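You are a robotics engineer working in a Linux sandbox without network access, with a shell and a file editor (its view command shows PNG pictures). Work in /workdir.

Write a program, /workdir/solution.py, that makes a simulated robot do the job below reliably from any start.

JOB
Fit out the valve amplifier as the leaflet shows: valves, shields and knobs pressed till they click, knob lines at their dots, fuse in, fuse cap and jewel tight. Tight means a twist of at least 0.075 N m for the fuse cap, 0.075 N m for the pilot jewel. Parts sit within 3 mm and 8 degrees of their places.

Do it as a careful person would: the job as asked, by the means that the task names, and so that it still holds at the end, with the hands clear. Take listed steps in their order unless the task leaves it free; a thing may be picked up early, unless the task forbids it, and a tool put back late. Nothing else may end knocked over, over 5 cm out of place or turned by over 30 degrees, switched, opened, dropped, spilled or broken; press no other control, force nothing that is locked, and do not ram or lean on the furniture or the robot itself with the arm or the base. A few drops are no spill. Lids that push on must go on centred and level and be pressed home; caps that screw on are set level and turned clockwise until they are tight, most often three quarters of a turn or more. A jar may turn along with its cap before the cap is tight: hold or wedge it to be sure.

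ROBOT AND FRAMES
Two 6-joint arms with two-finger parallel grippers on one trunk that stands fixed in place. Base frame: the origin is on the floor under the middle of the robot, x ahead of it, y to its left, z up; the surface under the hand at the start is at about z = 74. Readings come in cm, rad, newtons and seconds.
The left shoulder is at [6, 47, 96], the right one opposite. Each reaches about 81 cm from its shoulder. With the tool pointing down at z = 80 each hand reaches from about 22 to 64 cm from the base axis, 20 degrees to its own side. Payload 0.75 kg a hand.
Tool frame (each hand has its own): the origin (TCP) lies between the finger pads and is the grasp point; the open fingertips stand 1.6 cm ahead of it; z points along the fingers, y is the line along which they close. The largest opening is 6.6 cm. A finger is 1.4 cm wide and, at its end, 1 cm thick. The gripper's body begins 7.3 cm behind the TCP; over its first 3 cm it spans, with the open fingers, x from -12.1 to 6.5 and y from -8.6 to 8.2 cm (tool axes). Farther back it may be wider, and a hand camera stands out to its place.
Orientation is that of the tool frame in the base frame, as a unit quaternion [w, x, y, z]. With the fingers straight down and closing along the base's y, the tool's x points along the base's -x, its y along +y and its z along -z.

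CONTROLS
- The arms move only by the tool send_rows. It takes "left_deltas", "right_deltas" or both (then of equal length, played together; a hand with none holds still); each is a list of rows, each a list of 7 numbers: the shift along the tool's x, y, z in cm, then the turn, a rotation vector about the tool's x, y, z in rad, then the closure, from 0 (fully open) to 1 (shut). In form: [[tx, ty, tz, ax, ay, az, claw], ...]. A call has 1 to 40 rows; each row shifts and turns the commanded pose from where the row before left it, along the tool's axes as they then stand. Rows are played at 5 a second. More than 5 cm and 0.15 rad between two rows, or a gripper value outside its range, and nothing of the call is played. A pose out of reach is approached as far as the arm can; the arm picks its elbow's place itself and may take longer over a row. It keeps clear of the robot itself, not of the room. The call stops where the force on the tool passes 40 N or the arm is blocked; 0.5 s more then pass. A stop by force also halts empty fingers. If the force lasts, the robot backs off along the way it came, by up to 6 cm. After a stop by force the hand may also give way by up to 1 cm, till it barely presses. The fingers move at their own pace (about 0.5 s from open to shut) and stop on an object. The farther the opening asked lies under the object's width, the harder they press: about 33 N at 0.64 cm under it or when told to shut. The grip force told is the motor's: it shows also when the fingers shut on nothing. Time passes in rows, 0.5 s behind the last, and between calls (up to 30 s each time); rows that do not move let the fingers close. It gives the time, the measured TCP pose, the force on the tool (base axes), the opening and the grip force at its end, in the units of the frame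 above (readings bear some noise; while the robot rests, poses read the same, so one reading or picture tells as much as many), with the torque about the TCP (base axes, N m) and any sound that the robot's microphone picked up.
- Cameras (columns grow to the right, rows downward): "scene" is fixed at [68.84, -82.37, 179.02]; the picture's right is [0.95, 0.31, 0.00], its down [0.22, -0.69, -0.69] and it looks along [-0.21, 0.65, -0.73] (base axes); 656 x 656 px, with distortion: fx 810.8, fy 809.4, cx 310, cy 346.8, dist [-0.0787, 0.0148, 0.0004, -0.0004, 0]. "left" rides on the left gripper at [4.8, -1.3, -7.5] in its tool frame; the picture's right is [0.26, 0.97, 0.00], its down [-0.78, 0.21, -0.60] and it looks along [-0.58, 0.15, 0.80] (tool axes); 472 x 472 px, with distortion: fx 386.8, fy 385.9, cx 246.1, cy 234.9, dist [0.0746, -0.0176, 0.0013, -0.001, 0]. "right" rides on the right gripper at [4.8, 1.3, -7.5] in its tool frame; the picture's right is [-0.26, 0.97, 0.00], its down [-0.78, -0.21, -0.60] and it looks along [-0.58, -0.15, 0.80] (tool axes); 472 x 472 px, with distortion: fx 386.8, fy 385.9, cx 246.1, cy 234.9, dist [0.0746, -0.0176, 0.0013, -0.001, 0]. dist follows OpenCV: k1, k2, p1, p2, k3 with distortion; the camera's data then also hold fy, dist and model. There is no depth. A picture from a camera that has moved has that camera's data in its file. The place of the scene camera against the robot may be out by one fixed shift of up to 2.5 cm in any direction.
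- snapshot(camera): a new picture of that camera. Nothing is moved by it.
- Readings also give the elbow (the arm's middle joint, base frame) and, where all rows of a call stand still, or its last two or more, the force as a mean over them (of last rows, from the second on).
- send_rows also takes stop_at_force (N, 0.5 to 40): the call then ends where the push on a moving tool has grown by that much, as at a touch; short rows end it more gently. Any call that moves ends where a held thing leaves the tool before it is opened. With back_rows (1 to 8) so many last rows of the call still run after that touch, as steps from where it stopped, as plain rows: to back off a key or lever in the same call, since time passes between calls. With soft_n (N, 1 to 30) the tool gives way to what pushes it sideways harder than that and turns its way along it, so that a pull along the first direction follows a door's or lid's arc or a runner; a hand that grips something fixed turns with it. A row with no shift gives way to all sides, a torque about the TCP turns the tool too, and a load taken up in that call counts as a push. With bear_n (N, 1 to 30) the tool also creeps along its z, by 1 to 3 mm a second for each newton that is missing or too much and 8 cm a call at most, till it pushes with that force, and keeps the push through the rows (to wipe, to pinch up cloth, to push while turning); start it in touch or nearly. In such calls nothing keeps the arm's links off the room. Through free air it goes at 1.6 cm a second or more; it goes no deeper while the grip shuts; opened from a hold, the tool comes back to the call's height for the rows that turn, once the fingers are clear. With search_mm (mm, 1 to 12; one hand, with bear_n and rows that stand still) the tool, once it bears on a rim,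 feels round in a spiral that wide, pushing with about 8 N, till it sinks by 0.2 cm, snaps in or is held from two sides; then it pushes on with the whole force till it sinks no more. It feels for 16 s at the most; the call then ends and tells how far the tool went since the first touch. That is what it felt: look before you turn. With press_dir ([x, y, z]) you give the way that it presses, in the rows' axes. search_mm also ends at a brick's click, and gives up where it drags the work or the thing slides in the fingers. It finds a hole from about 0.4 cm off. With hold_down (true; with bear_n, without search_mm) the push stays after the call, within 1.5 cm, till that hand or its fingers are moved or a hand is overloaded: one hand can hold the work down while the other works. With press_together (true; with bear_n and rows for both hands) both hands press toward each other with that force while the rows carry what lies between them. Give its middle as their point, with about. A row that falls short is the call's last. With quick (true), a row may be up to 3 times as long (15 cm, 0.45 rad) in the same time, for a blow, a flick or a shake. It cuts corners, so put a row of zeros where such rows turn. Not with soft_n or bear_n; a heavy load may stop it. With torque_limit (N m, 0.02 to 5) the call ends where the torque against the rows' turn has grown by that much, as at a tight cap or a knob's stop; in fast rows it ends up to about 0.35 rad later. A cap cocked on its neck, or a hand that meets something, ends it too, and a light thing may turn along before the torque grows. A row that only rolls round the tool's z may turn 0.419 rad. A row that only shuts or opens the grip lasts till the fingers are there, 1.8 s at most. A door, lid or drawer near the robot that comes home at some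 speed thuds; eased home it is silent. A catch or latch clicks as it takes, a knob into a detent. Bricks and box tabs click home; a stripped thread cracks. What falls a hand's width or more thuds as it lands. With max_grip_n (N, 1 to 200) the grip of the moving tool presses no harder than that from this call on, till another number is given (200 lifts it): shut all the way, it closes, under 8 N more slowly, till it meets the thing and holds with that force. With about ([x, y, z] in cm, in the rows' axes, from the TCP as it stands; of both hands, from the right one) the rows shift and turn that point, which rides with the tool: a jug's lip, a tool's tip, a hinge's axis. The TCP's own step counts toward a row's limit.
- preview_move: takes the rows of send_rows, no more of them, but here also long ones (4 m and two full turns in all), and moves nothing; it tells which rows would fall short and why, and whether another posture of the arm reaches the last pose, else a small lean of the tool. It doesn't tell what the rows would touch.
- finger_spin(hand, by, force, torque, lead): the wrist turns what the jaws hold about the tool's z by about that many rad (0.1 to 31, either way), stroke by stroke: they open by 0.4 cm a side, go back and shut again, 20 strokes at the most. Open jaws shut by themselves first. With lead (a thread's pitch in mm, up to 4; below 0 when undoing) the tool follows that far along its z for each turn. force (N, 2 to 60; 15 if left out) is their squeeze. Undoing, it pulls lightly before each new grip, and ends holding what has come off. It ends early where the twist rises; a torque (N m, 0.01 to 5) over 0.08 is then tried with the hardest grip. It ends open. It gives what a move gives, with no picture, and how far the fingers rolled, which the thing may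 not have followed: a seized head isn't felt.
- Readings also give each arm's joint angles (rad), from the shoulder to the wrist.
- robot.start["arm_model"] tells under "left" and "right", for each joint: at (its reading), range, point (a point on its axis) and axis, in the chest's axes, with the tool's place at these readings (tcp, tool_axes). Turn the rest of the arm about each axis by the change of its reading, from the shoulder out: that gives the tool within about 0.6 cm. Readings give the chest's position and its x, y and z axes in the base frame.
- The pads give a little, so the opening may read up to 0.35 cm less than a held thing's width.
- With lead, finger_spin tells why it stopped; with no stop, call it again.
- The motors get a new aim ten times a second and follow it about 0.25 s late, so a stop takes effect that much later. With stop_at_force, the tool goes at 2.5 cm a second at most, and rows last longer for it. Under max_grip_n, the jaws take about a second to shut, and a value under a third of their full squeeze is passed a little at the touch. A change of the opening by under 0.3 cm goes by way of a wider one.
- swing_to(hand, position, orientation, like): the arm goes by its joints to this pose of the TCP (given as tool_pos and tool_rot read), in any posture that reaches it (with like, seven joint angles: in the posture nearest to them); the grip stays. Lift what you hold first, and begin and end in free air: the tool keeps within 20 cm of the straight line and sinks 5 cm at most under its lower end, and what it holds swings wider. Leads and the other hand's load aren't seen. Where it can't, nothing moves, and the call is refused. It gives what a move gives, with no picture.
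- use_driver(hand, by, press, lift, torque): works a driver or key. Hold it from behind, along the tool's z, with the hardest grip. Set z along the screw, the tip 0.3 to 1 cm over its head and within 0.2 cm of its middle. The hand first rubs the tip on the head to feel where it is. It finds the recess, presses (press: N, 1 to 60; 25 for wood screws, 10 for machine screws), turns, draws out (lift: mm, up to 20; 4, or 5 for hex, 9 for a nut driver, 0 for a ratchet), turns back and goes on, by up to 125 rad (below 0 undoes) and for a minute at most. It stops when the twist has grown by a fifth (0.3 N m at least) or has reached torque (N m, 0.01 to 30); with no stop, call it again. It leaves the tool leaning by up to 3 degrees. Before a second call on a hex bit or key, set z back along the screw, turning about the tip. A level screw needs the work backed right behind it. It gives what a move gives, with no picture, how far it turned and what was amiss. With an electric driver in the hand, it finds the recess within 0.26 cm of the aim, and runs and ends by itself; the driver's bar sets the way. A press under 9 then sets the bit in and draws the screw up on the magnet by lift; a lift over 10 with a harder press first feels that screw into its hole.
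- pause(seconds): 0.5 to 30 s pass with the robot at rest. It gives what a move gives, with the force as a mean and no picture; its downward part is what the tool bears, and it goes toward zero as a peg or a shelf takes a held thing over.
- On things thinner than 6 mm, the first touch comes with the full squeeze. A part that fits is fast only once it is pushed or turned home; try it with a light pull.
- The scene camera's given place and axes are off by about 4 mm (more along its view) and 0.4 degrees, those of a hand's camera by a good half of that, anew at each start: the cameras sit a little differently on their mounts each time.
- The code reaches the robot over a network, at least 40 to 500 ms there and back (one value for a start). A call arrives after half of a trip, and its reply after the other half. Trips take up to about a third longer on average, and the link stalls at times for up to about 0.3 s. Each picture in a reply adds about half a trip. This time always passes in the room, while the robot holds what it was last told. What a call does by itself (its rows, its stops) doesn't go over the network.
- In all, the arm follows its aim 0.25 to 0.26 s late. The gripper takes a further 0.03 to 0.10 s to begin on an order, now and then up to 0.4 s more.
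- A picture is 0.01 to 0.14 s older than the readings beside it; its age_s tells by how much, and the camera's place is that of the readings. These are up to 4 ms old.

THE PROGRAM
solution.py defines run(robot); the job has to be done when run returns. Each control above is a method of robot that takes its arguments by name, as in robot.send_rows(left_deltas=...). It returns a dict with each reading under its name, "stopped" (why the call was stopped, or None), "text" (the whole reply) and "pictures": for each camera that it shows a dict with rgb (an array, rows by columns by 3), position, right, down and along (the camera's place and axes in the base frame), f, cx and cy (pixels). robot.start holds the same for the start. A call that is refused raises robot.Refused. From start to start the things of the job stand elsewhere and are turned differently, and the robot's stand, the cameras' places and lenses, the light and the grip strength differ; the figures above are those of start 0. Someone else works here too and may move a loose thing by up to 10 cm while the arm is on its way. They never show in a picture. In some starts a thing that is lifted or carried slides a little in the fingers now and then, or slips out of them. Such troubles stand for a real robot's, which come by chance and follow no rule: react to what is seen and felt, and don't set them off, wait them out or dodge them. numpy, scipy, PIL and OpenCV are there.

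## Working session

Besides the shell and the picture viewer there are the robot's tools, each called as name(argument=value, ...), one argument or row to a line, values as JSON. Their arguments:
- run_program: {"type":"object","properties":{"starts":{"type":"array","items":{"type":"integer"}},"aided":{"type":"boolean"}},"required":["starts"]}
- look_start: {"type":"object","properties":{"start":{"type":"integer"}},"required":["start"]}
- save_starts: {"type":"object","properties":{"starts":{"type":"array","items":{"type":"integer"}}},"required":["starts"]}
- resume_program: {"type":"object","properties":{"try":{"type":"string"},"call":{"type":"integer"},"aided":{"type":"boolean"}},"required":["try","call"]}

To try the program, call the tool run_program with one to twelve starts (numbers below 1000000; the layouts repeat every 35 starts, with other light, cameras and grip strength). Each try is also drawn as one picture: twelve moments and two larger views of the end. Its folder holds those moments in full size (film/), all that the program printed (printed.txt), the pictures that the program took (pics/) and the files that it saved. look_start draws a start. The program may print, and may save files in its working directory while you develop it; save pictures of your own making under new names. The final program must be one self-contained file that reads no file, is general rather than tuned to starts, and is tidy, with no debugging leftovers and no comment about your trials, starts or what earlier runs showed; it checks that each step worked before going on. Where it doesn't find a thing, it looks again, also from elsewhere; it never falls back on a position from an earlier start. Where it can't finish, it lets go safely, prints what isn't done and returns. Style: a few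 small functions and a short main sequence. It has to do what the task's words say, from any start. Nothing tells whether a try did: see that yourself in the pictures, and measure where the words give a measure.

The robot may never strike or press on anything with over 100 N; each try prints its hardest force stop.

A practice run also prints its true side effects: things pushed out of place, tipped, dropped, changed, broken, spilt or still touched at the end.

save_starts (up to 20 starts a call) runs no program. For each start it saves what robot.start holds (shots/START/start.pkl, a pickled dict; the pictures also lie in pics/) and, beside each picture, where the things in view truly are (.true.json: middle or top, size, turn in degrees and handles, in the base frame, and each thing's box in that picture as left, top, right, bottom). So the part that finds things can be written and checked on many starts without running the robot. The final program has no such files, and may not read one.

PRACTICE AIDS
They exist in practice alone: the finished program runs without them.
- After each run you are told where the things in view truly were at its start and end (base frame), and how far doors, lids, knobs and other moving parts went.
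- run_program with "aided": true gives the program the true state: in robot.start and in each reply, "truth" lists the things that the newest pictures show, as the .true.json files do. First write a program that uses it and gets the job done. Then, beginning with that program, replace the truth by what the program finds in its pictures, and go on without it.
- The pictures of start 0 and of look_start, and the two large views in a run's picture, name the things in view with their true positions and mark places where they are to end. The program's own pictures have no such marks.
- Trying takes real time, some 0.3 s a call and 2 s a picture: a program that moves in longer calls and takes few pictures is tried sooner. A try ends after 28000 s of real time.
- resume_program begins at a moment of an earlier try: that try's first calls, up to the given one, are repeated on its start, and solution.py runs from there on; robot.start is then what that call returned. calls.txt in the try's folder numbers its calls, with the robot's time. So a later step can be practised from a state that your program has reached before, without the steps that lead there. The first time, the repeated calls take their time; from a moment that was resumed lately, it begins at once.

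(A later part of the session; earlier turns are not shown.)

```bash
cd /workdir; cat src/f_move.py src/g_see.py src/h_find.py
```

```text
# ---------------------------------------------------------------- getting about

SAFE_HEIGHT = 85.0  # no loose part stands taller


class Trouble(Exception):
    """A step did not work out."""


def strain(q):
    """How awkward postures are; infinite where the arm can't take them."""
    bend, margin = q[..., 2] - ELBOW_SET, np.minimum(q - JOINT_MIN, JOINT_MAX - q).min(-1)
    cost = (0.3 * q[..., 3] ** 2 + 0.04 * q[..., 5] ** 2 + 4 * np.maximum(0.6 - bend, 0)
            + 3 * np.maximum(0.45 - q[..., 4], 0) + 20 * np.maximum(0.12 - margin, 0))
    return np.where((bend > 0.22) & (margin > 0.015) & (q[..., 4] > 0.14) & (abs(q[..., 3]) < 1.9), cost, np.inf)


def moved_by(arm, pose, way):
    """The pose shifted, and drawn toward the shoulder as far as the arm's length demands."""
    pose = shift(*way) @ pose
    wrist = pose[:3, 3] - HAND * pose[:3, 2] - shoulder(arm.hand)
    return shift(*wrist * min(0.0, 60.3 / norm(wrist) - 1)) @ pose


def load_points(arm):
    if arm.part is None:
        return None
    shape = arm.part.shape
    angle, height = grid(np.arange(6) * np.pi / 3, np.linspace(0, shape.height, 4)).T
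    return place(arm.hold, np.c_[shape.radius * np.cos(angle), shape.radius * np.sin(angle), height])


def way_out(world, arm, pose, opening):
    """Poses that lead straight from a pose to above everything: upward if there is room, else the roomiest way."""
    slant, bearing = (grid([25, 50, 70], np.arange(0, 360, 30)) * DEG).T
    load, options = load_points(arm), []
    for way in [UP, -pose[:3, 2], *(turn('z', bearing) @ turn('y', slant))[:, :3, 2]]:
        poses = np.array([moved_by(arm, pose, way * far) for far in np.arange(0, 36, 1.2)])
        clear = world.slack(poses, opening, arm.part, SAFE_HEIGHT, load) > 0.8
        poses = poses[:clear.argmax() + 1 if clear.any() else None]
        room = np.minimum(world.slack(poses, opening, arm.part, TABLE, load), 0.4)
        worst = (room[1:].min(initial=0.4) + room.mean()) / 2
        options.append((worst - 0.15 * (1 - way[2]) - 9 * (not clear.any()), -len(options), poses))
        if options[0][0] > 0.35:
            break
    return max(options)[2]


def find_path(world, arm, goal, opening):
    """Postures that lead up from where the hand is, across over everything, and down to the goal."""
    load, home, wide = load_points(arm), arm.joints(home_pose(arm.hand)), max(arm.opening, opening)
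    others = [box(other.pose, [-13, -10, -26], [8, 10, 3]) for other in world.arms.values() if other is not arm]
    ends = way_out(world, arm, arm.pose, arm.opening), way_out(world, arm, goal, opening)

    def room(path):
        steps = np.concatenate([np.linspace(a, b, 2 + int(abs(b - a).max() / 0.05)) for a, b in zip(path, path[1:])])
        return world.slack(arm.rig.tool(arm.hand, steps), wide, arm.part, SAFE_HEIGHT, load, others).min()

    options = []
    for via, extra in grid([0, 1], [0, 2, 4, 7]):
        up, down = (list(arm.joints(np.array([*poses, *(moved_by(arm, poses[-1], 1.5 * UP * (i + 1)) for i in range(extra))])))
                    for poses in ends)
        across = [up[-1]] + [np.r_[home[:5], (up[-1][5] + down[-1][5]) / 2]] * via + [down[-1]]
        options.append((min(room(across), 0.7), -len(options), up[1:], across[1:], down[-2::-1]))
        if options[-1][0] >= 0.7:
            break
    spare, _, *path = max(options)
    if spare < min(0.0, world.slack(arm.pose, wide, arm.part, TABLE)) - 0.3:
        raise Trouble('no free way')
    return path


def travel(world, arm, goal, opening=None):
    for other in world.arms.values():
        if other is not arm and norm(other.pose[:3, 3] - home_pose(other.hand)[:3, 3]) > 4:
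            go(world, other, home_pose(other.hand))
    go(world, arm, goal, opening)


def go(world, arm, goal, opening=None):
    """Take the hand to a pose; with opening, set its fingers once it is up and clear."""
    up, across, down = find_path(world, arm, goal, opening or arm.opening)
    arrived = not up or arm.follow(up, 1.5, rest=0)
    if opening:
        arm.claw = 1 - opening / 6.6
    if not (arrived and arm.follow(across, 3.0 if arm.part else 4.0) and (not down or arm.follow(down, 1.5))):
        raise Trouble('the arm was stopped on its way')


def home_pose(hand):
    return shift(25, -36 * SIDE[hand], 107) @ turn('z', 30 * DEG * SIDE[hand]) @ turn('y', np.pi)


def look_at(world, target, distance, earlier=(), hands=SIDE, wide=False):
    """Take a picture of a point from a new direction; wide is for calibrating, with the wrist in a new posture."""
    slant, bearing, roll = (grid([5, 18, 30, 42, 54], np.arange(0, 360, 30), np.arange(0, 360, 20)) * DEG).T
    cameras = (shift(*target) @ turn('z', bearing) @ turn('y', slant) @ shift(z=distance) @ turn('x', np.pi)
               @ turn('z', roll) @ turn('x', -10 * DEG))
    rays = target + (cameras[:, :3, 3] - target) * np.linspace(0.15, 0.7, 10)[:, None, None]
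    base, options = 3 * (slant - 27 * DEG) ** 2 + 4 * (clearance(world.solids(), rays).min(0) < 0.8), []
    for view in earlier:
        near = norm(cameras[:, :3, 3] - target - distance * unit(view.pose[:3, 3] - target), axis=1) / distance
        base = base + 3 * np.exp(-(near / 0.45) ** 2)
    for hand in hands:
        arm, poses = world.arms[hand], cameras @ inv(world.rig.eye(hand))
        q = arm.joints(poses)
        cost = base + 0.5 * strain(q) + 0.1 * abs(q - arm.q).sum(-1)
        for view in earlier:
            cost = cost + 3 * wide * (view.hand == hand) * np.exp(-((q - view.q)[:, 3:] ** 2).sum(-1))
        best = np.argsort(cost)[:150]
        free = world.slack(poses[best], 6.6, None, SAFE_HEIGHT) > 1.0
        options += [(cost[i], i, arm.hand, poses[i]) for i in best[free] if cost[i] < np.inf][:1]
    if not options:
        return look_at(world, target, distance + 3, earlier, hands, wide) if distance < 29 else None
    *_, hand, pose = min(options, key=lambda option: option[0])
    travel(world, world.arms[hand], pose, 6.6)
    return world.arms[hand].look(wide)


# ---------------------------------------------------------------- finding shapes in pictures

def in_sight(view, points, solids):
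    """Which points the view shows, with neither fingers nor solids in front of them."""
    rays = view.pose[:3, 3] - points
    probes = points + rays / norm(rays, axis=1)[:, None] * np.r_[0.1, 0.8:16:1.2][:, None, None]
    return view.shows(points) & (clearance(solids, probes, 0.1) > -0.15).all(0)


def fit(shape, pose, views, frame, spread, solids=(), rounds=3):
    """Move a shape about a frame, within spread (cm, rad), till its edges meet those seen; gives pose and score."""
    spread, rng, moved = np.array(spread, float), np.random.default_rng(0), np.zeros(6)
    for k in range(rounds):
        now, width = frame @ step(moved) @ inv(frame) @ pose, spread * 0.45 ** k
        slopes, profiles, offsets = [], [], np.arange(-60, 61) * 0.5 * (2 if k == 0 else 1)
        for view in views:
            points, ways = shape.edges(now, view.pose[:3, 3])
            seen = in_sight(view, points, solids)
            points, (uv, normal, way) = points[seen], view.across(points[seen], ways[seen])
            nudges = [place(frame @ step(moved + d) @ inv(step(moved)) @ inv(frame), points) for d in np.eye(6) * 1e-3]
            slopes.append(((view.pixels(np.array(nudges)) - uv) * normal).sum(-1).T * 1e3)
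            u, v = np.moveaxis(uv[:, None] + offsets[:, None] * normal[:, None], -1, 0)
            profiles.append(map_coordinates(view.edges, [way[:, None] + 0 * u, v, u], np.float32, order=1) / 255)
        slopes, profiles = np.concatenate(slopes) / (offsets[1] - offsets[0]), np.concatenate(profiles)
        if len(profiles) < 12:
            return pose, 0.0
        best, rows = np.zeros(6), np.arange(len(profiles))
        for scale in (1.0, 0.5, 0.25):
            blur = max(0.6, 0.12 * scale * np.median(norm(slopes * width, axis=1)))
            smooth = gaussian_filter1d(profiles, blur)
            tries = best + np.r_[np.zeros((1, 6)), rng.normal(size=(250, 6))] * width * scale
            scores = smooth[rows, np.clip(np.rint(tries @ slopes.T).astype(int) + 60, 0, 120)].mean(1)
            ranks = np.argsort(scores * np.exp(-0.01 * (((moved + tries) / (spread + 1e-9)) ** 2).sum(1)))
            best = tries[ranks[-1]] if scale > 0.25 else tries[ranks[-4:]].mean(0)
        moved += best
    score = profiles[rows, np.clip(np.rint(slopes @ best).astype(int) + 60, 0, 120)].sum() / (len(rows) + 10)
    return frame @ step(moved) @ inv(frame) @ pose, float(score)


def find_chassis(world):
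    """Look about till the chassis shows, with its labels where they belong."""
    rig, views = world.rig, []
    for spot in [(58, -15), (56, -6), (58, -26), (64, -15), (48, -15)]:
        for view in filter(None, [look_at(world, np.array([*spot, PLATE]), 34, views, ['right'])]):
            views.append(view)
            guess, rig.x[24:] = rig.x[24:].copy(), find_board(view, redness(view.rgb), plate_pattern(3), PLATE, 3, spot)[1]
            if rig.learn(view, True):
                return views
            rig.x[24:] = guess
    raise Trouble('the chassis was not found')


def calibrate(world, hand, count):
    """Look at the labels from ever other sides till so many pictures have shown them well."""
    views = []
    for x, distance in [(-5, 28), (3, 24), (-4, 20), (5, 20), (-6, 26), (0, 22), (-8, 24), (-6, 30), (-7, 26), (-3, 30)]:
        x, distance = (min(x, -5), max(distance, 24)) if hand == 'left' else (x, distance)
        views += filter(None, [look_at(world, (world.rig.chassis() @ shift(x, -3))[:3, 3], distance, views[-4:], [hand], True)])
        if sum(view.labels > 0 for view in views) == count:
            return [view for view in views if view.labels]
    raise Trouble(f'the {hand} camera does not make out the labels on the chassis')


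# ---------------------------------------------------------------- the survey of the bench

def fit_board(views, images, pose, face, half, spread, solids):
    """Slide and turn a rectangle on the table till it holds what is bright in the images, and only that."""
    rng, best = np.random.default_rng(0), np.zeros(3)
    along = np.linspace(-0.95, 0.95, 14)
    rim = np.r_[grid(along, [-1, 1], [0]), grid([-1, 1], along, [0])]
    for k in range(9):
        band = (abs(rim) == 1) * rim * max(0.25, 2.5 * 0.7 ** k)
        points = place(face, np.r_[rim * [*half, 0] - band, rim * [*half, 0] + band])
        tries = best + np.r_[np.zeros((1, 3)), rng.normal(size=(300, 3))] * spread * 0.65 ** k
        score, spots = 0, place(pose @ shift(*tries.T[:2]) @ turn('z', tries[:, 2]), points)
        for view, image in zip(views, images):
            seen = view.sample(view.free, spots) & in_sight(view, spots[0], solids)
            inside, outside = np.split(np.where(seen, view.sample(image, spots), np.nan), 2, axis=1)
            score = score + np.nansum(inside - outside, 1)
        best = tries[np.argsort(score)[-3:]].mean(0)
    return pose @ shift(*best[:2]) @ turn('z', best[2])


def tint(view, warm, cool, low, high):
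    """How much one colour channel outweighs another."""
    warm, cool = np.float32(view.rgb[..., warm]), np.float32(view.rgb[..., cool])
    return np.clip((warm - cool) / (warm + cool + 40), low, high)


def find_furniture(world, views):
    solids, guess = world.furniture()[1:4], world.rig.chassis() @ shift(-26.5, 4.5, RACK_TOP - PLATE)
    world.rack = fit_board(views, [tint(view, 1, 2, 0.03, 0.16) for view in views], guess, shift(), RACK_HALF,
                           [1.5, 4, 0.1], solids)
    world.leaflet = fit_board(views, [tint(view, 0, 1, -0.06, 0.05) for view in views],
                              world.rack @ shift(19, 9.5, TABLE - RACK_TOP), LEAFLET_FACE, LEAFLET_HALF, [2, 1.2, 0.05], solids)


def support(world, points):
    """The height of what a thing would rest on at these places."""
    on_rack = (abs(place(inv(world.rack), points)[..., :2]) < np.add(RACK_HALF, 0.6)).all(-1)
    on_plate = (abs(place(inv(world.rig.chassis()), points)[..., :2]) < (14, 9)).all(-1)
    return np.where(on_plate, PLATE, np.where(on_rack, RACK_TOP, TABLE))


def hole_distance(world, points):
    holes = place(world.rack, [(x, y, 0) for _, xs, y, _ in RACK_HOLES for x in xs])
    return norm((points[..., None, :] - holes)[..., :2], axis=-1).min(-1)


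def table_margin(world, points):
    """How far inside the table's edges points lie."""
    x, y, _ = np.moveaxis(place(inv(world.rack), points), -1, 0)
    return np.minimum(np.minimum(y + 22, 31 - y), np.minimum(0.65 * x + 0.76 * y + 20, x + 27))


def bench(world, spacing):
    """Places on the table, the rack and the chassis where a loose part may be."""
    spots = place(world.rack, grid(np.arange(-26, 44, spacing), np.arange(-22, 30, spacing), [0]))
    spots = spots[table_margin(world, spots) > 0]
    spots[:, 2] = support(world, spots)
    chassis_x, leaflet_x = (place(inv(frame), spots)[:, 0] for frame in (world.rig.chassis(), world.leaflet))
    return spots[(clearance(world.furniture(), spots + UP) > 0.5) & ((leaflet_x < -0.5) | (spots[:, 2] == PLATE)) & (chassis_x < 14)]


def resting(kind, tilt, yaw):
    """The pose of a part that stands, lies or stands on its head at the origin."""
    shape = SHAPES[kind]
    lift = shape.thickness / 2 if tilt == 90 else shape.height / 2
    return turn('z', yaw) @ shift(z=lift) @ turn('y', tilt * DEG) @ shift(z=-shape.height / 2)


def sightings(world, views, spots):
    solids = world.furniture()
    return np.array([in_sight(view, spots + UP, solids) & (norm(spots - view.pose[:3, 3], axis=1) < 42) for view in views])


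def busy_tiles(world, views, spots):
    """The places that show edges in most views, tile by tile, with the views that show them."""
    busy, free = (np.array([view.sample(getattr(view, name), spots + UP) for view in views]) for name in ('busy', 'free'))
    spots = spots[((busy & free).sum(0) >= np.maximum(2, 0.6 * free.sum(0)))
                  & (clearance([part.solid for part in world.parts], spots + UP) > 0.6)]
    spots = spots[hole_distance(world, spots) > 1.2]
    tiles, numbers = [], spots // [6, 6, 1] @ [1, 100, 10000]
    for tile in (spots[numbers == number] for number in np.unique(numbers)):
        seen = sightings(world, views, tile)
        best = np.argsort(0.005 * norm([view.pose[:3, 3] - tile[0] for view in views], axis=1) - seen.mean(1))[:6]
        tiles.append((tile, [(views[i], seen[i]) for i in best if seen[i].any()]))
    return [tile for tile in tiles if len(tile[1]) >= 2]


def sweep(kind, tilt, tiles, views, count):
    """The parts of a kind, at a tilt, whose edges would best match those in the pictures."""
    shape, found, parts = SHAPES[kind], [], []
    for yaw in np.arange(0, 360, 20 if shape.height > 4 else 30) * DEG if tilt == 90 else [0]:
        rest = resting(kind, tilt, yaw)
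        for spots, sights in tiles:
            middle, total, weight = spots.mean(0), 0, 0.7
            for view, seen in sights:
                points, ways = shape.edges(shift(*middle) @ rest, view.pose[:3, 3])
                points, ways = points[::1 + len(points) // 50], ways[::1 + len(points) // 50]
                hits = view.sample(view.coarse, points + (spots - middle)[:, None], view.across(points, ways)[2])
                total, weight = total + seen * hits.mean(1), weight + seen
            score = total / weight / 128
            for _ in range(3):
                best = score.argmax()
                found.append((score[best], spots[best], rest))
                score[norm(spots - spots[best], axis=1) < 1.8] = -9
    half = shift(z=shape.height / 2)
    for score, spot, rest in sorted(found, key=lambda f: -f[0]):
        part = Part(kind, shift(*spot) @ rest)
        if len(parts) < 20 and all(norm(part.middle - other.middle) > 1.8 for _, other in parts):
            parts += [(score, part)] + [(score, Part(kind, part.pose @ half @ turn('x', np.pi) @ inv(half)))] * (tilt == 90)
    parts.sort(key=lambda pair: -pair[0] - 0.6 * paint(pair[1], nearest(views, pair[1].middle, 4), []))
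    return [part for _, part in parts[:count * (1 + (tilt == 90))]]


def colours(part, views, solids, height, depth):
    """Brightness, brownness and redness of the side that a part shows, at a height and a depth under its skin."""
    angle, height = grid(np.arange(16) * np.pi / 8, height + np.array([-0.3, 0, 0.3])).T
    circle, found = np.c_[np.cos(angle), np.sin(angle), 0 * angle], []
    skin = place(part.pose, (1 - depth) * part.shape.radius_at(height)[:, None] * circle + height[:, None] * UP)
    for view in views:
        facing = circle @ unit(place(inv(part.pose), [view.pose[:3, 3]])[0])
        seen = in_sight(view, skin, solids) & ((facing > max(0.15, 0.6 * facing.max())) | (depth > 0.5))
        if seen.sum() > 2:
            red, green, blue = view.sample(view.rgb, skin[seen]).T + 6.0
            around = view.sample(view.rgb, skin.mean(0) + (part.shape.radius + 1.2) * circle)[:, 2] + 6.0
            rosy = 1 - 3 * green / (red + green + blue)
            found.append((np.median(blue) / np.median(around), np.median(rosy + (red - green) / (red + green)),
                          np.percentile(rosy, 75)))
    return np.median(found, 0) if found else (0.4, 0.135, 0.1)


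def paint(part, views, solids):
    """How well a part's colours suit its kind, as a bonus or a penalty for its score."""
    if part.kind in BIG:
        brown = colours(part, views, solids, 2.4, 0.03)[1]
        part.look = 0, brown  #DBG
        return np.clip((brown - 0.135) * (2 if part.kind == 'rectifier' else -2), -0.12, 0.04)
    bright, _, red = colours(part, views, solids, {'knob': 1.2, 'cap': 1.2, 'jewel': 1.7}.get(part.kind, 2.0), 0.7)
    if part.kind in ('knob', 'cap'):
        bright = colours(part, views, solids, 1.0, 0.05)[0]
    part.look = bright, red  #DBG
    bonus = {'cap': 0.38 - bright, 'jewel': red - 0.15}.get(part.kind, min(bright - 0.4, 0.15 - red, 0.0))
    return np.clip(bonus, -0.15, 0.04)


def nearest(views, point, count):
    return sorted((view for view in views if view.shows(point[None])[0]), key=lambda view: norm(view.pose[:3, 3] - point))[:count]


def knob_line(view, pose):
    """The angle from a knob's y axis to the line on its top, and how clear the line is."""
    angle, radius = grid(np.arange(-180, 180) * DEG, np.linspace(0.3, 0.85, 8)).T
    points = place(pose, np.c_[-radius * np.sin(angle), radius * np.cos(angle), 0 * angle + SHAPES['knob'].height])
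    u, v = view.pixels(points).T
    grey = np.log(map_coordinates(view.rgb.mean(2), [v, u], order=1) + 5).reshape(360, -1)
    dark = np.median(np.minimum(np.roll(grey, 25, 0), np.roll(grey, -25, 0)) - grey, axis=1)
    dark = gaussian_filter1d(dark, 5, mode='wrap')
    return (dark.argmax() - 180) * DEG, dark.max()


def refit(world, part, views, spread=0.3):
    """Bring a resting part's pose into line with the pictures; tells how sure they make it."""
    views, solids = nearest(views, part.middle, 6), world.solids(part)
    if not views:
        return 0.0
    swing = part.lying * spread / part.shape.height ** 0.5
    part.pose, score = fit(part.shape, part.pose, views, shift(*part.middle), [spread, spread, 0.08, 0, 0, swing], solids)
    if part.kind == 'knob' and part.pose[2, 2] > 0.5:
        line, clear = max((knob_line(view, part.pose) for view in views), key=lambda found: found[1])
        part.pose = part.pose @ turn('z', line * (clear > 0.2))
    unusual = part.pose[2, 2] < 0.5 and part.kind not in (*BIG, 'knob')
    return score + paint(part, views, solids) - 0.06 * unusual + 0.05 * (hole_distance(world, part.pose[:3, 3]) < 0.5)


def missing(world):
    """How many parts of each kind are still to be found; a big valve may turn out to be of either kind."""
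    counts = Counter(seat.kind for seat in SEATS)
    counts.subtract(part.kind for part in world.parts)
    counts['rectifier'] = counts['power'] = counts['rectifier'] + counts['power']
    return +counts


def sort_valves(world, views):
    """Tell the rectifier, with its taller glass and browner base, from the power valves."""
    valves = [part for part in world.parts if part.kind in BIG and not part.seat]
    leads, poses = [], []
    for part in valves:
        scores, found = [], part.pose
        for kind in BIG:
            part.kind, part.pose = kind, found
            scores.append(refit(world, part, views))
            poses.append(part.pose)
        leads.append(scores[0] - scores[1])
    LOG('leads', np.round(leads, 2))  #DBG
    for i, part in enumerate(valves):
        choice = int(len(valves) < 3 or i != np.argmax(leads))
        part.kind, part.pose = BIG[choice], poses[2 * i + choice]


def find_parts(world, views, spots):
    """Add to the world those of its missing parts that the views show at these places, the surest first."""
    def wanted(part):
        axis = place(part.pose, np.linspace([0, 0, 0], [0, 0, part.shape.height], 5))
        others = [cylinder(p.pose, p.shape.thickness / 2, p.shape.height) for p in world.parts]
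        return part.kind in missing(world) and clearance(others, axis).min() > 0.3 * part.shape.thickness

    candidates = [Part(kind, world.rack @ shift(x, y, -depth)) for kind, xs, y, depth in RACK_HOLES for x in xs]
    for tilts, enough, later in (([0], 0.3, BIG), ([], 0.28, ()), ([180, 90], 0.19, ())):
        tiles = busy_tiles(world, views, spots) if tilts and missing(world) else []
        candidates += [part for kind, count in missing(world).items() for tilt in tilts
                       if tilt != 180 or kind in ('knob', 'cap') for part in sweep(kind, tilt, tiles, views, count + 3)]
        scored = sorted(((refit(world, part, views), part) for part in filter(wanted, candidates)), key=lambda pair: -pair[0])
        candidates = [part for score, part in scored if score > 0.08]
        for score, part in scored:
            if score > enough and part.kind not in later and wanted(part):
                part.score = score  #DBG
                world.parts.append(part)
        world.scored = scored or world.scored  #DBG
    if not set(BIG) & set(missing(world)):
        sort_valves(world, views)


def survey(world, spots, distance, views=()):
    """Look at these places till each has been seen from three sides, and find the missing parts there."""
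    views, marks, tried = list(views), spots[::97], 0.0
    while missing(world):
        seen = sightings(world, views, marks) if views else np.zeros((0, len(marks)), bool)
        want = np.maximum(3 - seen.sum(0) - tried, 0)
        near = norm(marks - marks[:, None], axis=-1) < 9
        best = (near @ want).argmax()
        if near[best] @ want < 4:
            return find_parts(world, views, spots)
        tried = tried + 0.6 * near[best]
        views += filter(None, [look_at(world, marks[best] + UP, distance, [v for v, s in zip(views, seen[:, best]) if s])])
```

```bash
cd /workdir; cat src/i_plan.py src/j_hand.py
```

```text
# ---------------------------------------------------------------- choosing grasps

GRIP_HEIGHTS = {'rectifier': (2.2, 3.9, 5.0, 6.3, 7.6), 'power': (2.2, 4.2, 5.2, 6.2), 'preamp': (3.0, 3.9),
                'shield': (3.4, 4.4, 5.3), 'fuse': (2.65,), 'cap': (1.25,), 'jewel': (0.9,), 'knob': (1.15,)}
SLANTS, ANGLES = np.arange(-180, 180, 7.5) * DEG, np.arange(0, 360, 15) * DEG
YAWS, SKEWS = turn('z', ANGLES), np.array([0, -20, 20, -40, 40]) * DEG
STROKE, BACK, LIFT = 60 * DEG, 4.5, 2.0
SQUAT = ('knob',)  # these fall onto their feet when let go leaning


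def open_width(part, seated=False):
    return part.shape.thickness + (1.5 if part.kind in TURNED else 0.5 if seated and part.kind in BIG else 1.0)


def all_holds(kind):
    """A part's pose in the tool frame, for each way to hold it across its axis."""
    height, slant = grid(GRIP_HEIGHTS[kind], SLANTS).T
    return PAD @ turn('y', slant - np.pi) @ shift(z=-height)


def approaches(world, part, pose, holds):
    """Tool poses for each hold at each yaw about the part's axis, and how unwelcome they are.

    A fallen part may be met a little too high, to spare the fingertips, or askew: the fingers swing it into line."""
    tools = pose @ YAWS @ inv(holds)[:, None]
    if pose[2, 2] > 0.5:
        return tools, np.zeros(tools.shape[:2])
    tips = hand_points(open_width(part))[0][:36]
    skews = SKEWS if pose is part.pose and part.lying and part.kind in BIG else [0.0]
    lowest = (tools[..., 2, :3] @ tips.T + tools[..., 2, 3:]).min(-1)
    rise = np.clip(support(world, pose[None, :3, 3]) + 0.2 - lowest, 0, 0.35 - 0.25 * pose[2, 2])
    pads = shift(*np.moveaxis((tools @ PAD)[..., :3, 3], -1, 0))
    return (np.hstack([shift(z=rise) @ pads @ turn('z', skew) @ inv(pads) @ tools for skew in skews]),
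            np.hstack([3 * rise + 6 * abs(skew) for skew in skews]))


def grasp_costs(world, arm, part, pose, holds, exact=True, seated=False):
    """The cost of each approach to a part at a pose; exact minds all obstacles rather than the table alone."""
    (tools, cost), opening = approaches(world, part, pose, holds), open_width(part, seated)
    tilt = np.arccos(np.clip(-tools[..., 2, 2], -1, 1))
    cost += np.where(tilt < 85 * DEG, (2.0 if seated else 1.0) * tilt ** 2, np.inf)
    for height in (0.0, LIFT + seated * (5.0 if part.kind == 'shield' else 0.5)):
        cost[cost < np.inf] += strain(arm.joints(shift(z=height) @ tools[cost < np.inf])) / 2
    (points, need), able = hand_points(opening), cost < np.inf
    tools = tools[able]
    room = (tools[:, 2, :3] @ points.T + tools[:, 2, 3:] - TABLE - need).min(-1)
    room[room < 0] = -9

    def room_on(way, room):
        for height, back in way:
            poses, room = shift(z=height) @ tools[room > -0.3] @ shift(z=-back), room.copy()
            room[room > -0.3] = np.minimum(room[room > -0.3], world.slack(poses, opening, part))
        return room

    if exact:
        room = room_on([(0, 0), (0, 2), (0, BACK), (LIFT, 0)], room)
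        upward = room_on([(4.5, 0), (8, 0), (4, BACK)], room)
        room = np.maximum(upward, room_on([(LIFT, 2), (LIFT, 5), (0, 9)], np.where(upward < 0.3, room - 0.1, -9)))
    cost[able] += np.where(room > -0.3, 5 * np.maximum(0.6 - room, 0) ** 2 + 25 * np.maximum(-room, 0), np.inf)
    if seated and part.kind in SCREWED:
        cost = maximum_filter1d(cost, 5, mode='wrap')
    height = (inv(holds) @ PAD)[:, None, 2, 3]
    return cost + seated * 0.08 * height + 1.5 * (part.kind in BIG) * (height < 3)


def relay_poses(world, part):
    """Free places, some way apart, where a part could be stood or laid between two grasps."""
    spots, poses = bench(world, 1.0), []
    solids = world.furniture() + [other.solid for other in world.parts if other is not part]
    away = norm(spots - shoulder('right'), axis=1)
    spots, away = (v[(spots[:, 2] < PLATE) & (away < 80)] for v in (spots, away))
    for tilt, yaw in [(0, 0)] + [(90, yaw) for yaw in np.arange(0, 360, 30) * DEG]:
        rest = resting(part.kind, tilt, yaw)
        axis = spots[:, None] + place(rest, np.linspace([0, 0, 0], [0, 0, part.shape.height], 4)) * [1, 1, 0]
        rim = (axis[:, :, None] + 2.0 * YAWS[::4, :3, 0]).reshape(len(spots), -1, 3)
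        room = np.minimum(clearance(solids, axis + UP, 6.0).min(1) - part.shape.radius,
                          table_margin(world, axis).min(1) - 1)
        room[(support(world, rim) != spots[:, 2:]).any(1) | (hole_distance(world, axis).min(1) < 2.4)] = -9
        for _ in range(12 if tilt == 0 else 5):
            best = np.where(room > 1.0, room - 0.1 * np.maximum(away - 62, 0), -9).argmax()
            if room[best] > 1.0:
                poses.append(shift(*spots[best]) @ rest)
            room[norm(spots - spots[best], axis=1) < 5] = -9
    return poses


def cheapest_route(world, part, stops):
    """Cost and first leg (arm, hold, next stop) of the best chain of grasps from the first stop to the second."""
    holds, arms, known = all_holds(part.kind), list(world.arms.values()), set()
    takes = np.array([[grasp_costs(world, arm, part, pose, holds, False, i == 1).min(-1) for arm in arms]
                      for i, pose in enumerate(stops)])
    may_lean = np.array([part.kind in SQUAT and i > 1 and pose[2, 2] > 0.5 for i, pose in enumerate(stops)])
    while True:
        puts = np.where(may_lean[:, None, None], np.minimum(takes, minimum_filter1d(takes, 9, mode='wrap') + 1), takes)
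        legs = (takes[:, None] + puts).reshape(len(stops), len(stops), -1)
        total, after = dijkstra(legs.min(-1).T + 2.5, indices=1, return_predecessors=True)
        if total[0] == np.inf:
            return np.inf, None, None, None
        route = [0]
        while route[-1] != 1:
            route.append(after[route[-1]])
        ways = [divmod(legs[a, b].argmin(), len(holds)) for a, b in zip(route, route[1:])]
        unsure = {(stop, hand) for i, (hand, _) in enumerate(ways) for stop in route[i:i + 2]} - known
        if not unsure:
            LOG('route',round(total[0],1),'>'.join('%s%d/%.1f%s'%(arms[h].hand[0],round(-180+7.5*(w%48)),GRIP_HEIGHTS[part.kind][w//48],'L'*int(abs(stops[b][2,2])<.5)) for (h,w),b in zip(ways,route[1:])))  #DBG
            return total[0], arms[ways[0][0]], holds[ways[0][1]], None if route[1] == 1 else stops[route[1]]
        for stop, hand in unsure:
            takes[stop, hand] = grasp_costs(world, arms[hand], part, stops[stop], holds, True, stop == 1).min(-1)
        known |= unsure


def plan(world, part, seat):
    """The cost of getting a part to a seat, and the arm, the hold and the goal (None: the seat) of its next move."""
    route = cheapest_route(world, part, [part.pose, world.seat(seat)])
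    if route[0] > 7:
        route = cheapest_route(world, part, [part.pose, world.seat(seat)] + relay_poses(world, part))
    return route


def best_grasp(world, arm, part, pose, hold, seated=False, liking=0.0):
    """The tool's pose, in the frame of a part at a pose, that suits the hand best."""
    cost = grasp_costs(world, arm, part, pose, hold[None], True, seated)[0] + liking
    if cost.min() == np.inf:
        raise Trouble(f'the hand finds no room at the {part.kind}')
    return inv(pose) @ approaches(world, part, pose, hold[None])[0][0, cost.argmin()]


def knob_hold(world, arm, part, seat):
    """The hold, and the liking for each yaw of it, that bring a standing knob to its seat with the line at the dot."""
    holds = all_holds(part.kind)
    liking = grasp_costs(world, arm, part, world.seat(seat), holds, True, True)[:, None]
    liking = (liking + 5 * abs(wrap(ANGLES - ANGLES[:, None]))).min(-1)
    best = (grasp_costs(world, arm, part, part.pose, holds) + liking).min(1).argmin()
    return holds[best], liking[best]


def pick_costs(world, part):
    return np.array([grasp_costs(world, arm, part, part.pose, all_holds(part.kind)) for arm in world.arms.values()])


def blocker(world, part):
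    """The loose part that keeps the hands from a good grasp of another, if there is one."""
    bare, others = copy(world), [other for other in world.parts if other is not part and not other.seat]
    bare.parts = [other for other in world.parts if other not in others]
    costs = pick_costs(bare, part)
    if not pick_costs(world, part).min() > costs.min() + 4:
        return None
    _, hold, yaw = np.unravel_index(costs.argmin(), costs.shape)
    tool = approaches(world, part, part.pose, all_holds(part.kind))[0][hold, yaw]
    points = place(shift(z=np.arange(4) * 2) @ tool, hand_points(open_width(part))[0])
    return min(others, key=lambda other: clearance([other.solid], points).min())


def plan_aside(world, part, keep_clear):
    """The arm, the hold and the place for moving a part well away from a point."""
    stops = [pose for pose in relay_poses(world, part) if norm(pose[:3, 3] - keep_clear) > 20]
    holds, options = all_holds(part.kind), []
    for arm, takes in zip(world.arms.values(), pick_costs(world, part).min(-1)):
        for stop in [pose for pose in stops if (pose[2, 2] < 0.5) == part.lying][:8]:
            costs = takes + grasp_costs(world, arm, part, stop, holds).min(-1)
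            options.append((costs.min(), -len(options), arm, holds[costs.argmin()], stop))
    if min(options, default=[np.inf])[0] == np.inf:
        raise Trouble(f'the {part.kind} is in the way and cannot be moved')
    return min(options)[2:]


# ---------------------------------------------------------------- picking up and setting down

def lose(world, part, where):
    world.parts.remove(part)
    world.lost_at = where


def sight(world, arm, part, tool):
    """Hover before a grasp and correct the part's pose by the hand's own picture; tells how far it was off."""
    travel(world, arm, tool @ shift(z=-BACK), open_width(part))
    view, before = arm.look(), copy(part)
    score = refit(world, part, [view.moved(arm.pose @ arm.rig.eye(arm.hand))], 0.35)
    LOG('sight %.2f' % score, ((part.middle - before.middle) * 10).round(), miss(world, part))  #DBG
    if score < 0.15:
        lose(world, part, before.middle)
        raise Trouble(f'the {part.kind} is no longer where it was')
    return max(norm(part.middle - before.middle), 2 * norm(gap(before.pose, part.pose)[3:]))


def gripped(tool, pose):
    """The pose, in the tool frame, that a part takes as the fingers shut on it."""
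    hold = inv(tool) @ pose
    foot, axis = hold[:3, 3], hold[:3, 2]
    touch = foot + axis * (axis @ (PAD[:3, 3] - foot))
    swing = step(np.r_[0, 0, 0, np.cross(axis, unit(axis * [1, 0, 1]))])
    return shift(*touch * [1, 0, 1]) @ swing @ shift(*-touch) @ hold


def pick(world, arm, part, hold, liking=0.0):
    for _ in range(3):
        grasp = best_grasp(world, arm, part, part.pose, hold, liking=liking)
        if sight(world, arm, part, part.pose @ grasp) < 0.5:
            break
    if not (arm.line(part.pose @ grasp @ shift(z=-1.5)) and arm.settle(part.pose @ grasp, 0.12, 3)):
        raise Trouble('the hand met something')
    arm.grip(max_grip_n=200)
    start = arm.pose
    LOG('grip', arm.opening, 'skew %d'%(np.arcsin((inv(start)@part.pose)[1,2])/DEG), (gap(part.pose @ grasp, start)[:3] * 10).round())  #DBG
    arm.part, arm.hold = part, gripped(start, part.pose)
    if not arm.holding:
        let_go(arm)
        lose(world, part, part.middle)
        raise Trouble(f'the fingers missed the {part.kind}')
    part.pose = None
    if not arm.line(shift(z=LIFT) @ start, 0.6):
        raise Trouble(f'the {part.kind} did not come up')


def let_go(arm):
    """Open the fingers and draw them back from their part."""
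    arm.grip(open_width(arm.part, arm.part.seat))
    arm.part = None
    arm.line(arm.pose @ shift(z=-BACK))


def hover(world, arm, pose, height):
    """Carry the part above a pose and measure its hold; gives the view and the tool pose that takes it there."""
    travel(world, arm, shift(z=height) @ pose @ inv(arm.hold))
    view, shape, eye = arm.look(), arm.part.shape, arm.rig.eye(arm.hand)
    if not arm.holding:
        raise Trouble(f'the {arm.part.kind} slipped out of the fingers')
    before=arm.hold  #DBG
    near = fit(shape, arm.hold, [view.moved(eye)], PAD, [0.15, 0.03, 0.15, 0, 0.02, 0])
    far = fit(shape, arm.hold, [view.moved(eye)], PAD, [0.45, 0.03, 0.45, 0, 0.1, 0], rounds=5)
    arm.hold, score = far if far[1] > near[1] + 0.1 else near
    LOG('hold %.2f' % score, (gap(PAD, arm.hold@inv(before)@PAD) * [10, 10, 10, 57, 57, 57])[[0,2,4]].round(), miss(world, arm.part, view.pose @ inv(eye) @ arm.hold, True), 'L%d'%view.labels)  #DBG
    return view, arm.pose @ eye @ inv(view.pose) @ pose @ inv(arm.hold)


def lower(arm, tool, rim, gentle, firm):
    """Feel the way down to a pose, pushing gently at a rim that high above it and firmly once past that.

    Gives how far the foot of the held part ends from its place."""
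    lag, force = np.where(np.arange(6) == 1, arm.lag[1], 0.5 * (arm.aim - arm.q)), 0.0
    miss = ((arm.pose - tool) @ arm.hold)[:3, 3]
    for _ in range(30):
        height = miss[2]
        if height > rim:
            lag = lag + np.clip(0.6 * (arm.joints(shift(z=height) @ tool) - arm.q), -0.004, 0.004)
        q = arm.joints(shift(z=height - 0.25) @ tool)
        moved = arm.send([q + lag + arm.push(q, np.maximum(force - 3 * Arm.SUPPLE, 0))])
        miss = ((arm.pose - tool) @ arm.hold)[:3, 3]
        LOG('  f', force, (miss * 10).round(1), 'F', np.round(arm.reply[arm.hand + '_contact_force']), arm.heard)  #DBG
        force += 3.0 * (height - miss[2] < 0.1)
        if not moved or arm.clicked or force > np.interp(rim - miss[2], [0.05, 0.3], [gentle, firm]) or (
                norm(miss[:2]) > 0.7 or miss[2] < -0.5):
            break
    arm.send([arm.q + np.where(np.arange(6) == 1, arm.lag[1], 0.5 * lag)])
    return miss


def set_down(world, arm, poses):
    """Put the held part down at the best of these poses, leaning if the hand has no room otherwise."""
    part, leans = arm.part, np.arange(-30, 31, 7.5) * DEG
    holds = PAD @ turn('y', leans) @ inv(PAD) @ arm.hold
    costs = np.array([grasp_costs(world, arm, part, pose, holds) for pose in poses])
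    costs += (3 if part.kind in SQUAT else 40) * abs(leans)[:, None]
    if costs.min() == np.inf:
        raise Trouble(f'the hand finds no room to put down the {part.kind}')
    spot, lean, yaw = np.unravel_index(costs.argmin(), costs.shape)
    pose = poses[spot] @ YAWS[yaw]
    leaning = pose @ inv(holds[lean]) @ arm.hold
    level, lowest = (place(T @ inv(arm.hold), load_points(arm))[:, 2].min() for T in (pose, leaning))
    LOG('down', place(inv(world.rack), pose[None, :3, 3])[0].round(), 'lean %d' % (leans[lean] / DEG))  #DBG
    _, tool = hover(world, arm, shift(z=level - lowest) @ leaning, LIFT)
    arm.settle(shift(z=0.5) @ tool, 0.15, 2)
    arm.heard = ''
    if lower(arm, tool, 0.0, 3, 3)[2] > 0.7:
        raise Trouble(f'something is in the way of the {part.kind}')
    part.pose = shift(*(arm.pose @ arm.hold - pose)[:2, 3]) @ pose
    let_go(arm)


def empty_hands(world):
    """Set down what a hand still holds, and note what has fallen out of one."""
    for arm in world.arms.values():
        arm.send([], 2)
        if arm.holding and not arm.part.seat:
            set_down(world, arm, relay_poses(world, arm.part))
        elif arm.part is not None:
            if not arm.part.seat:
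                lose(world, arm.part, arm.pose[:3, 3])
            let_go(arm)
```

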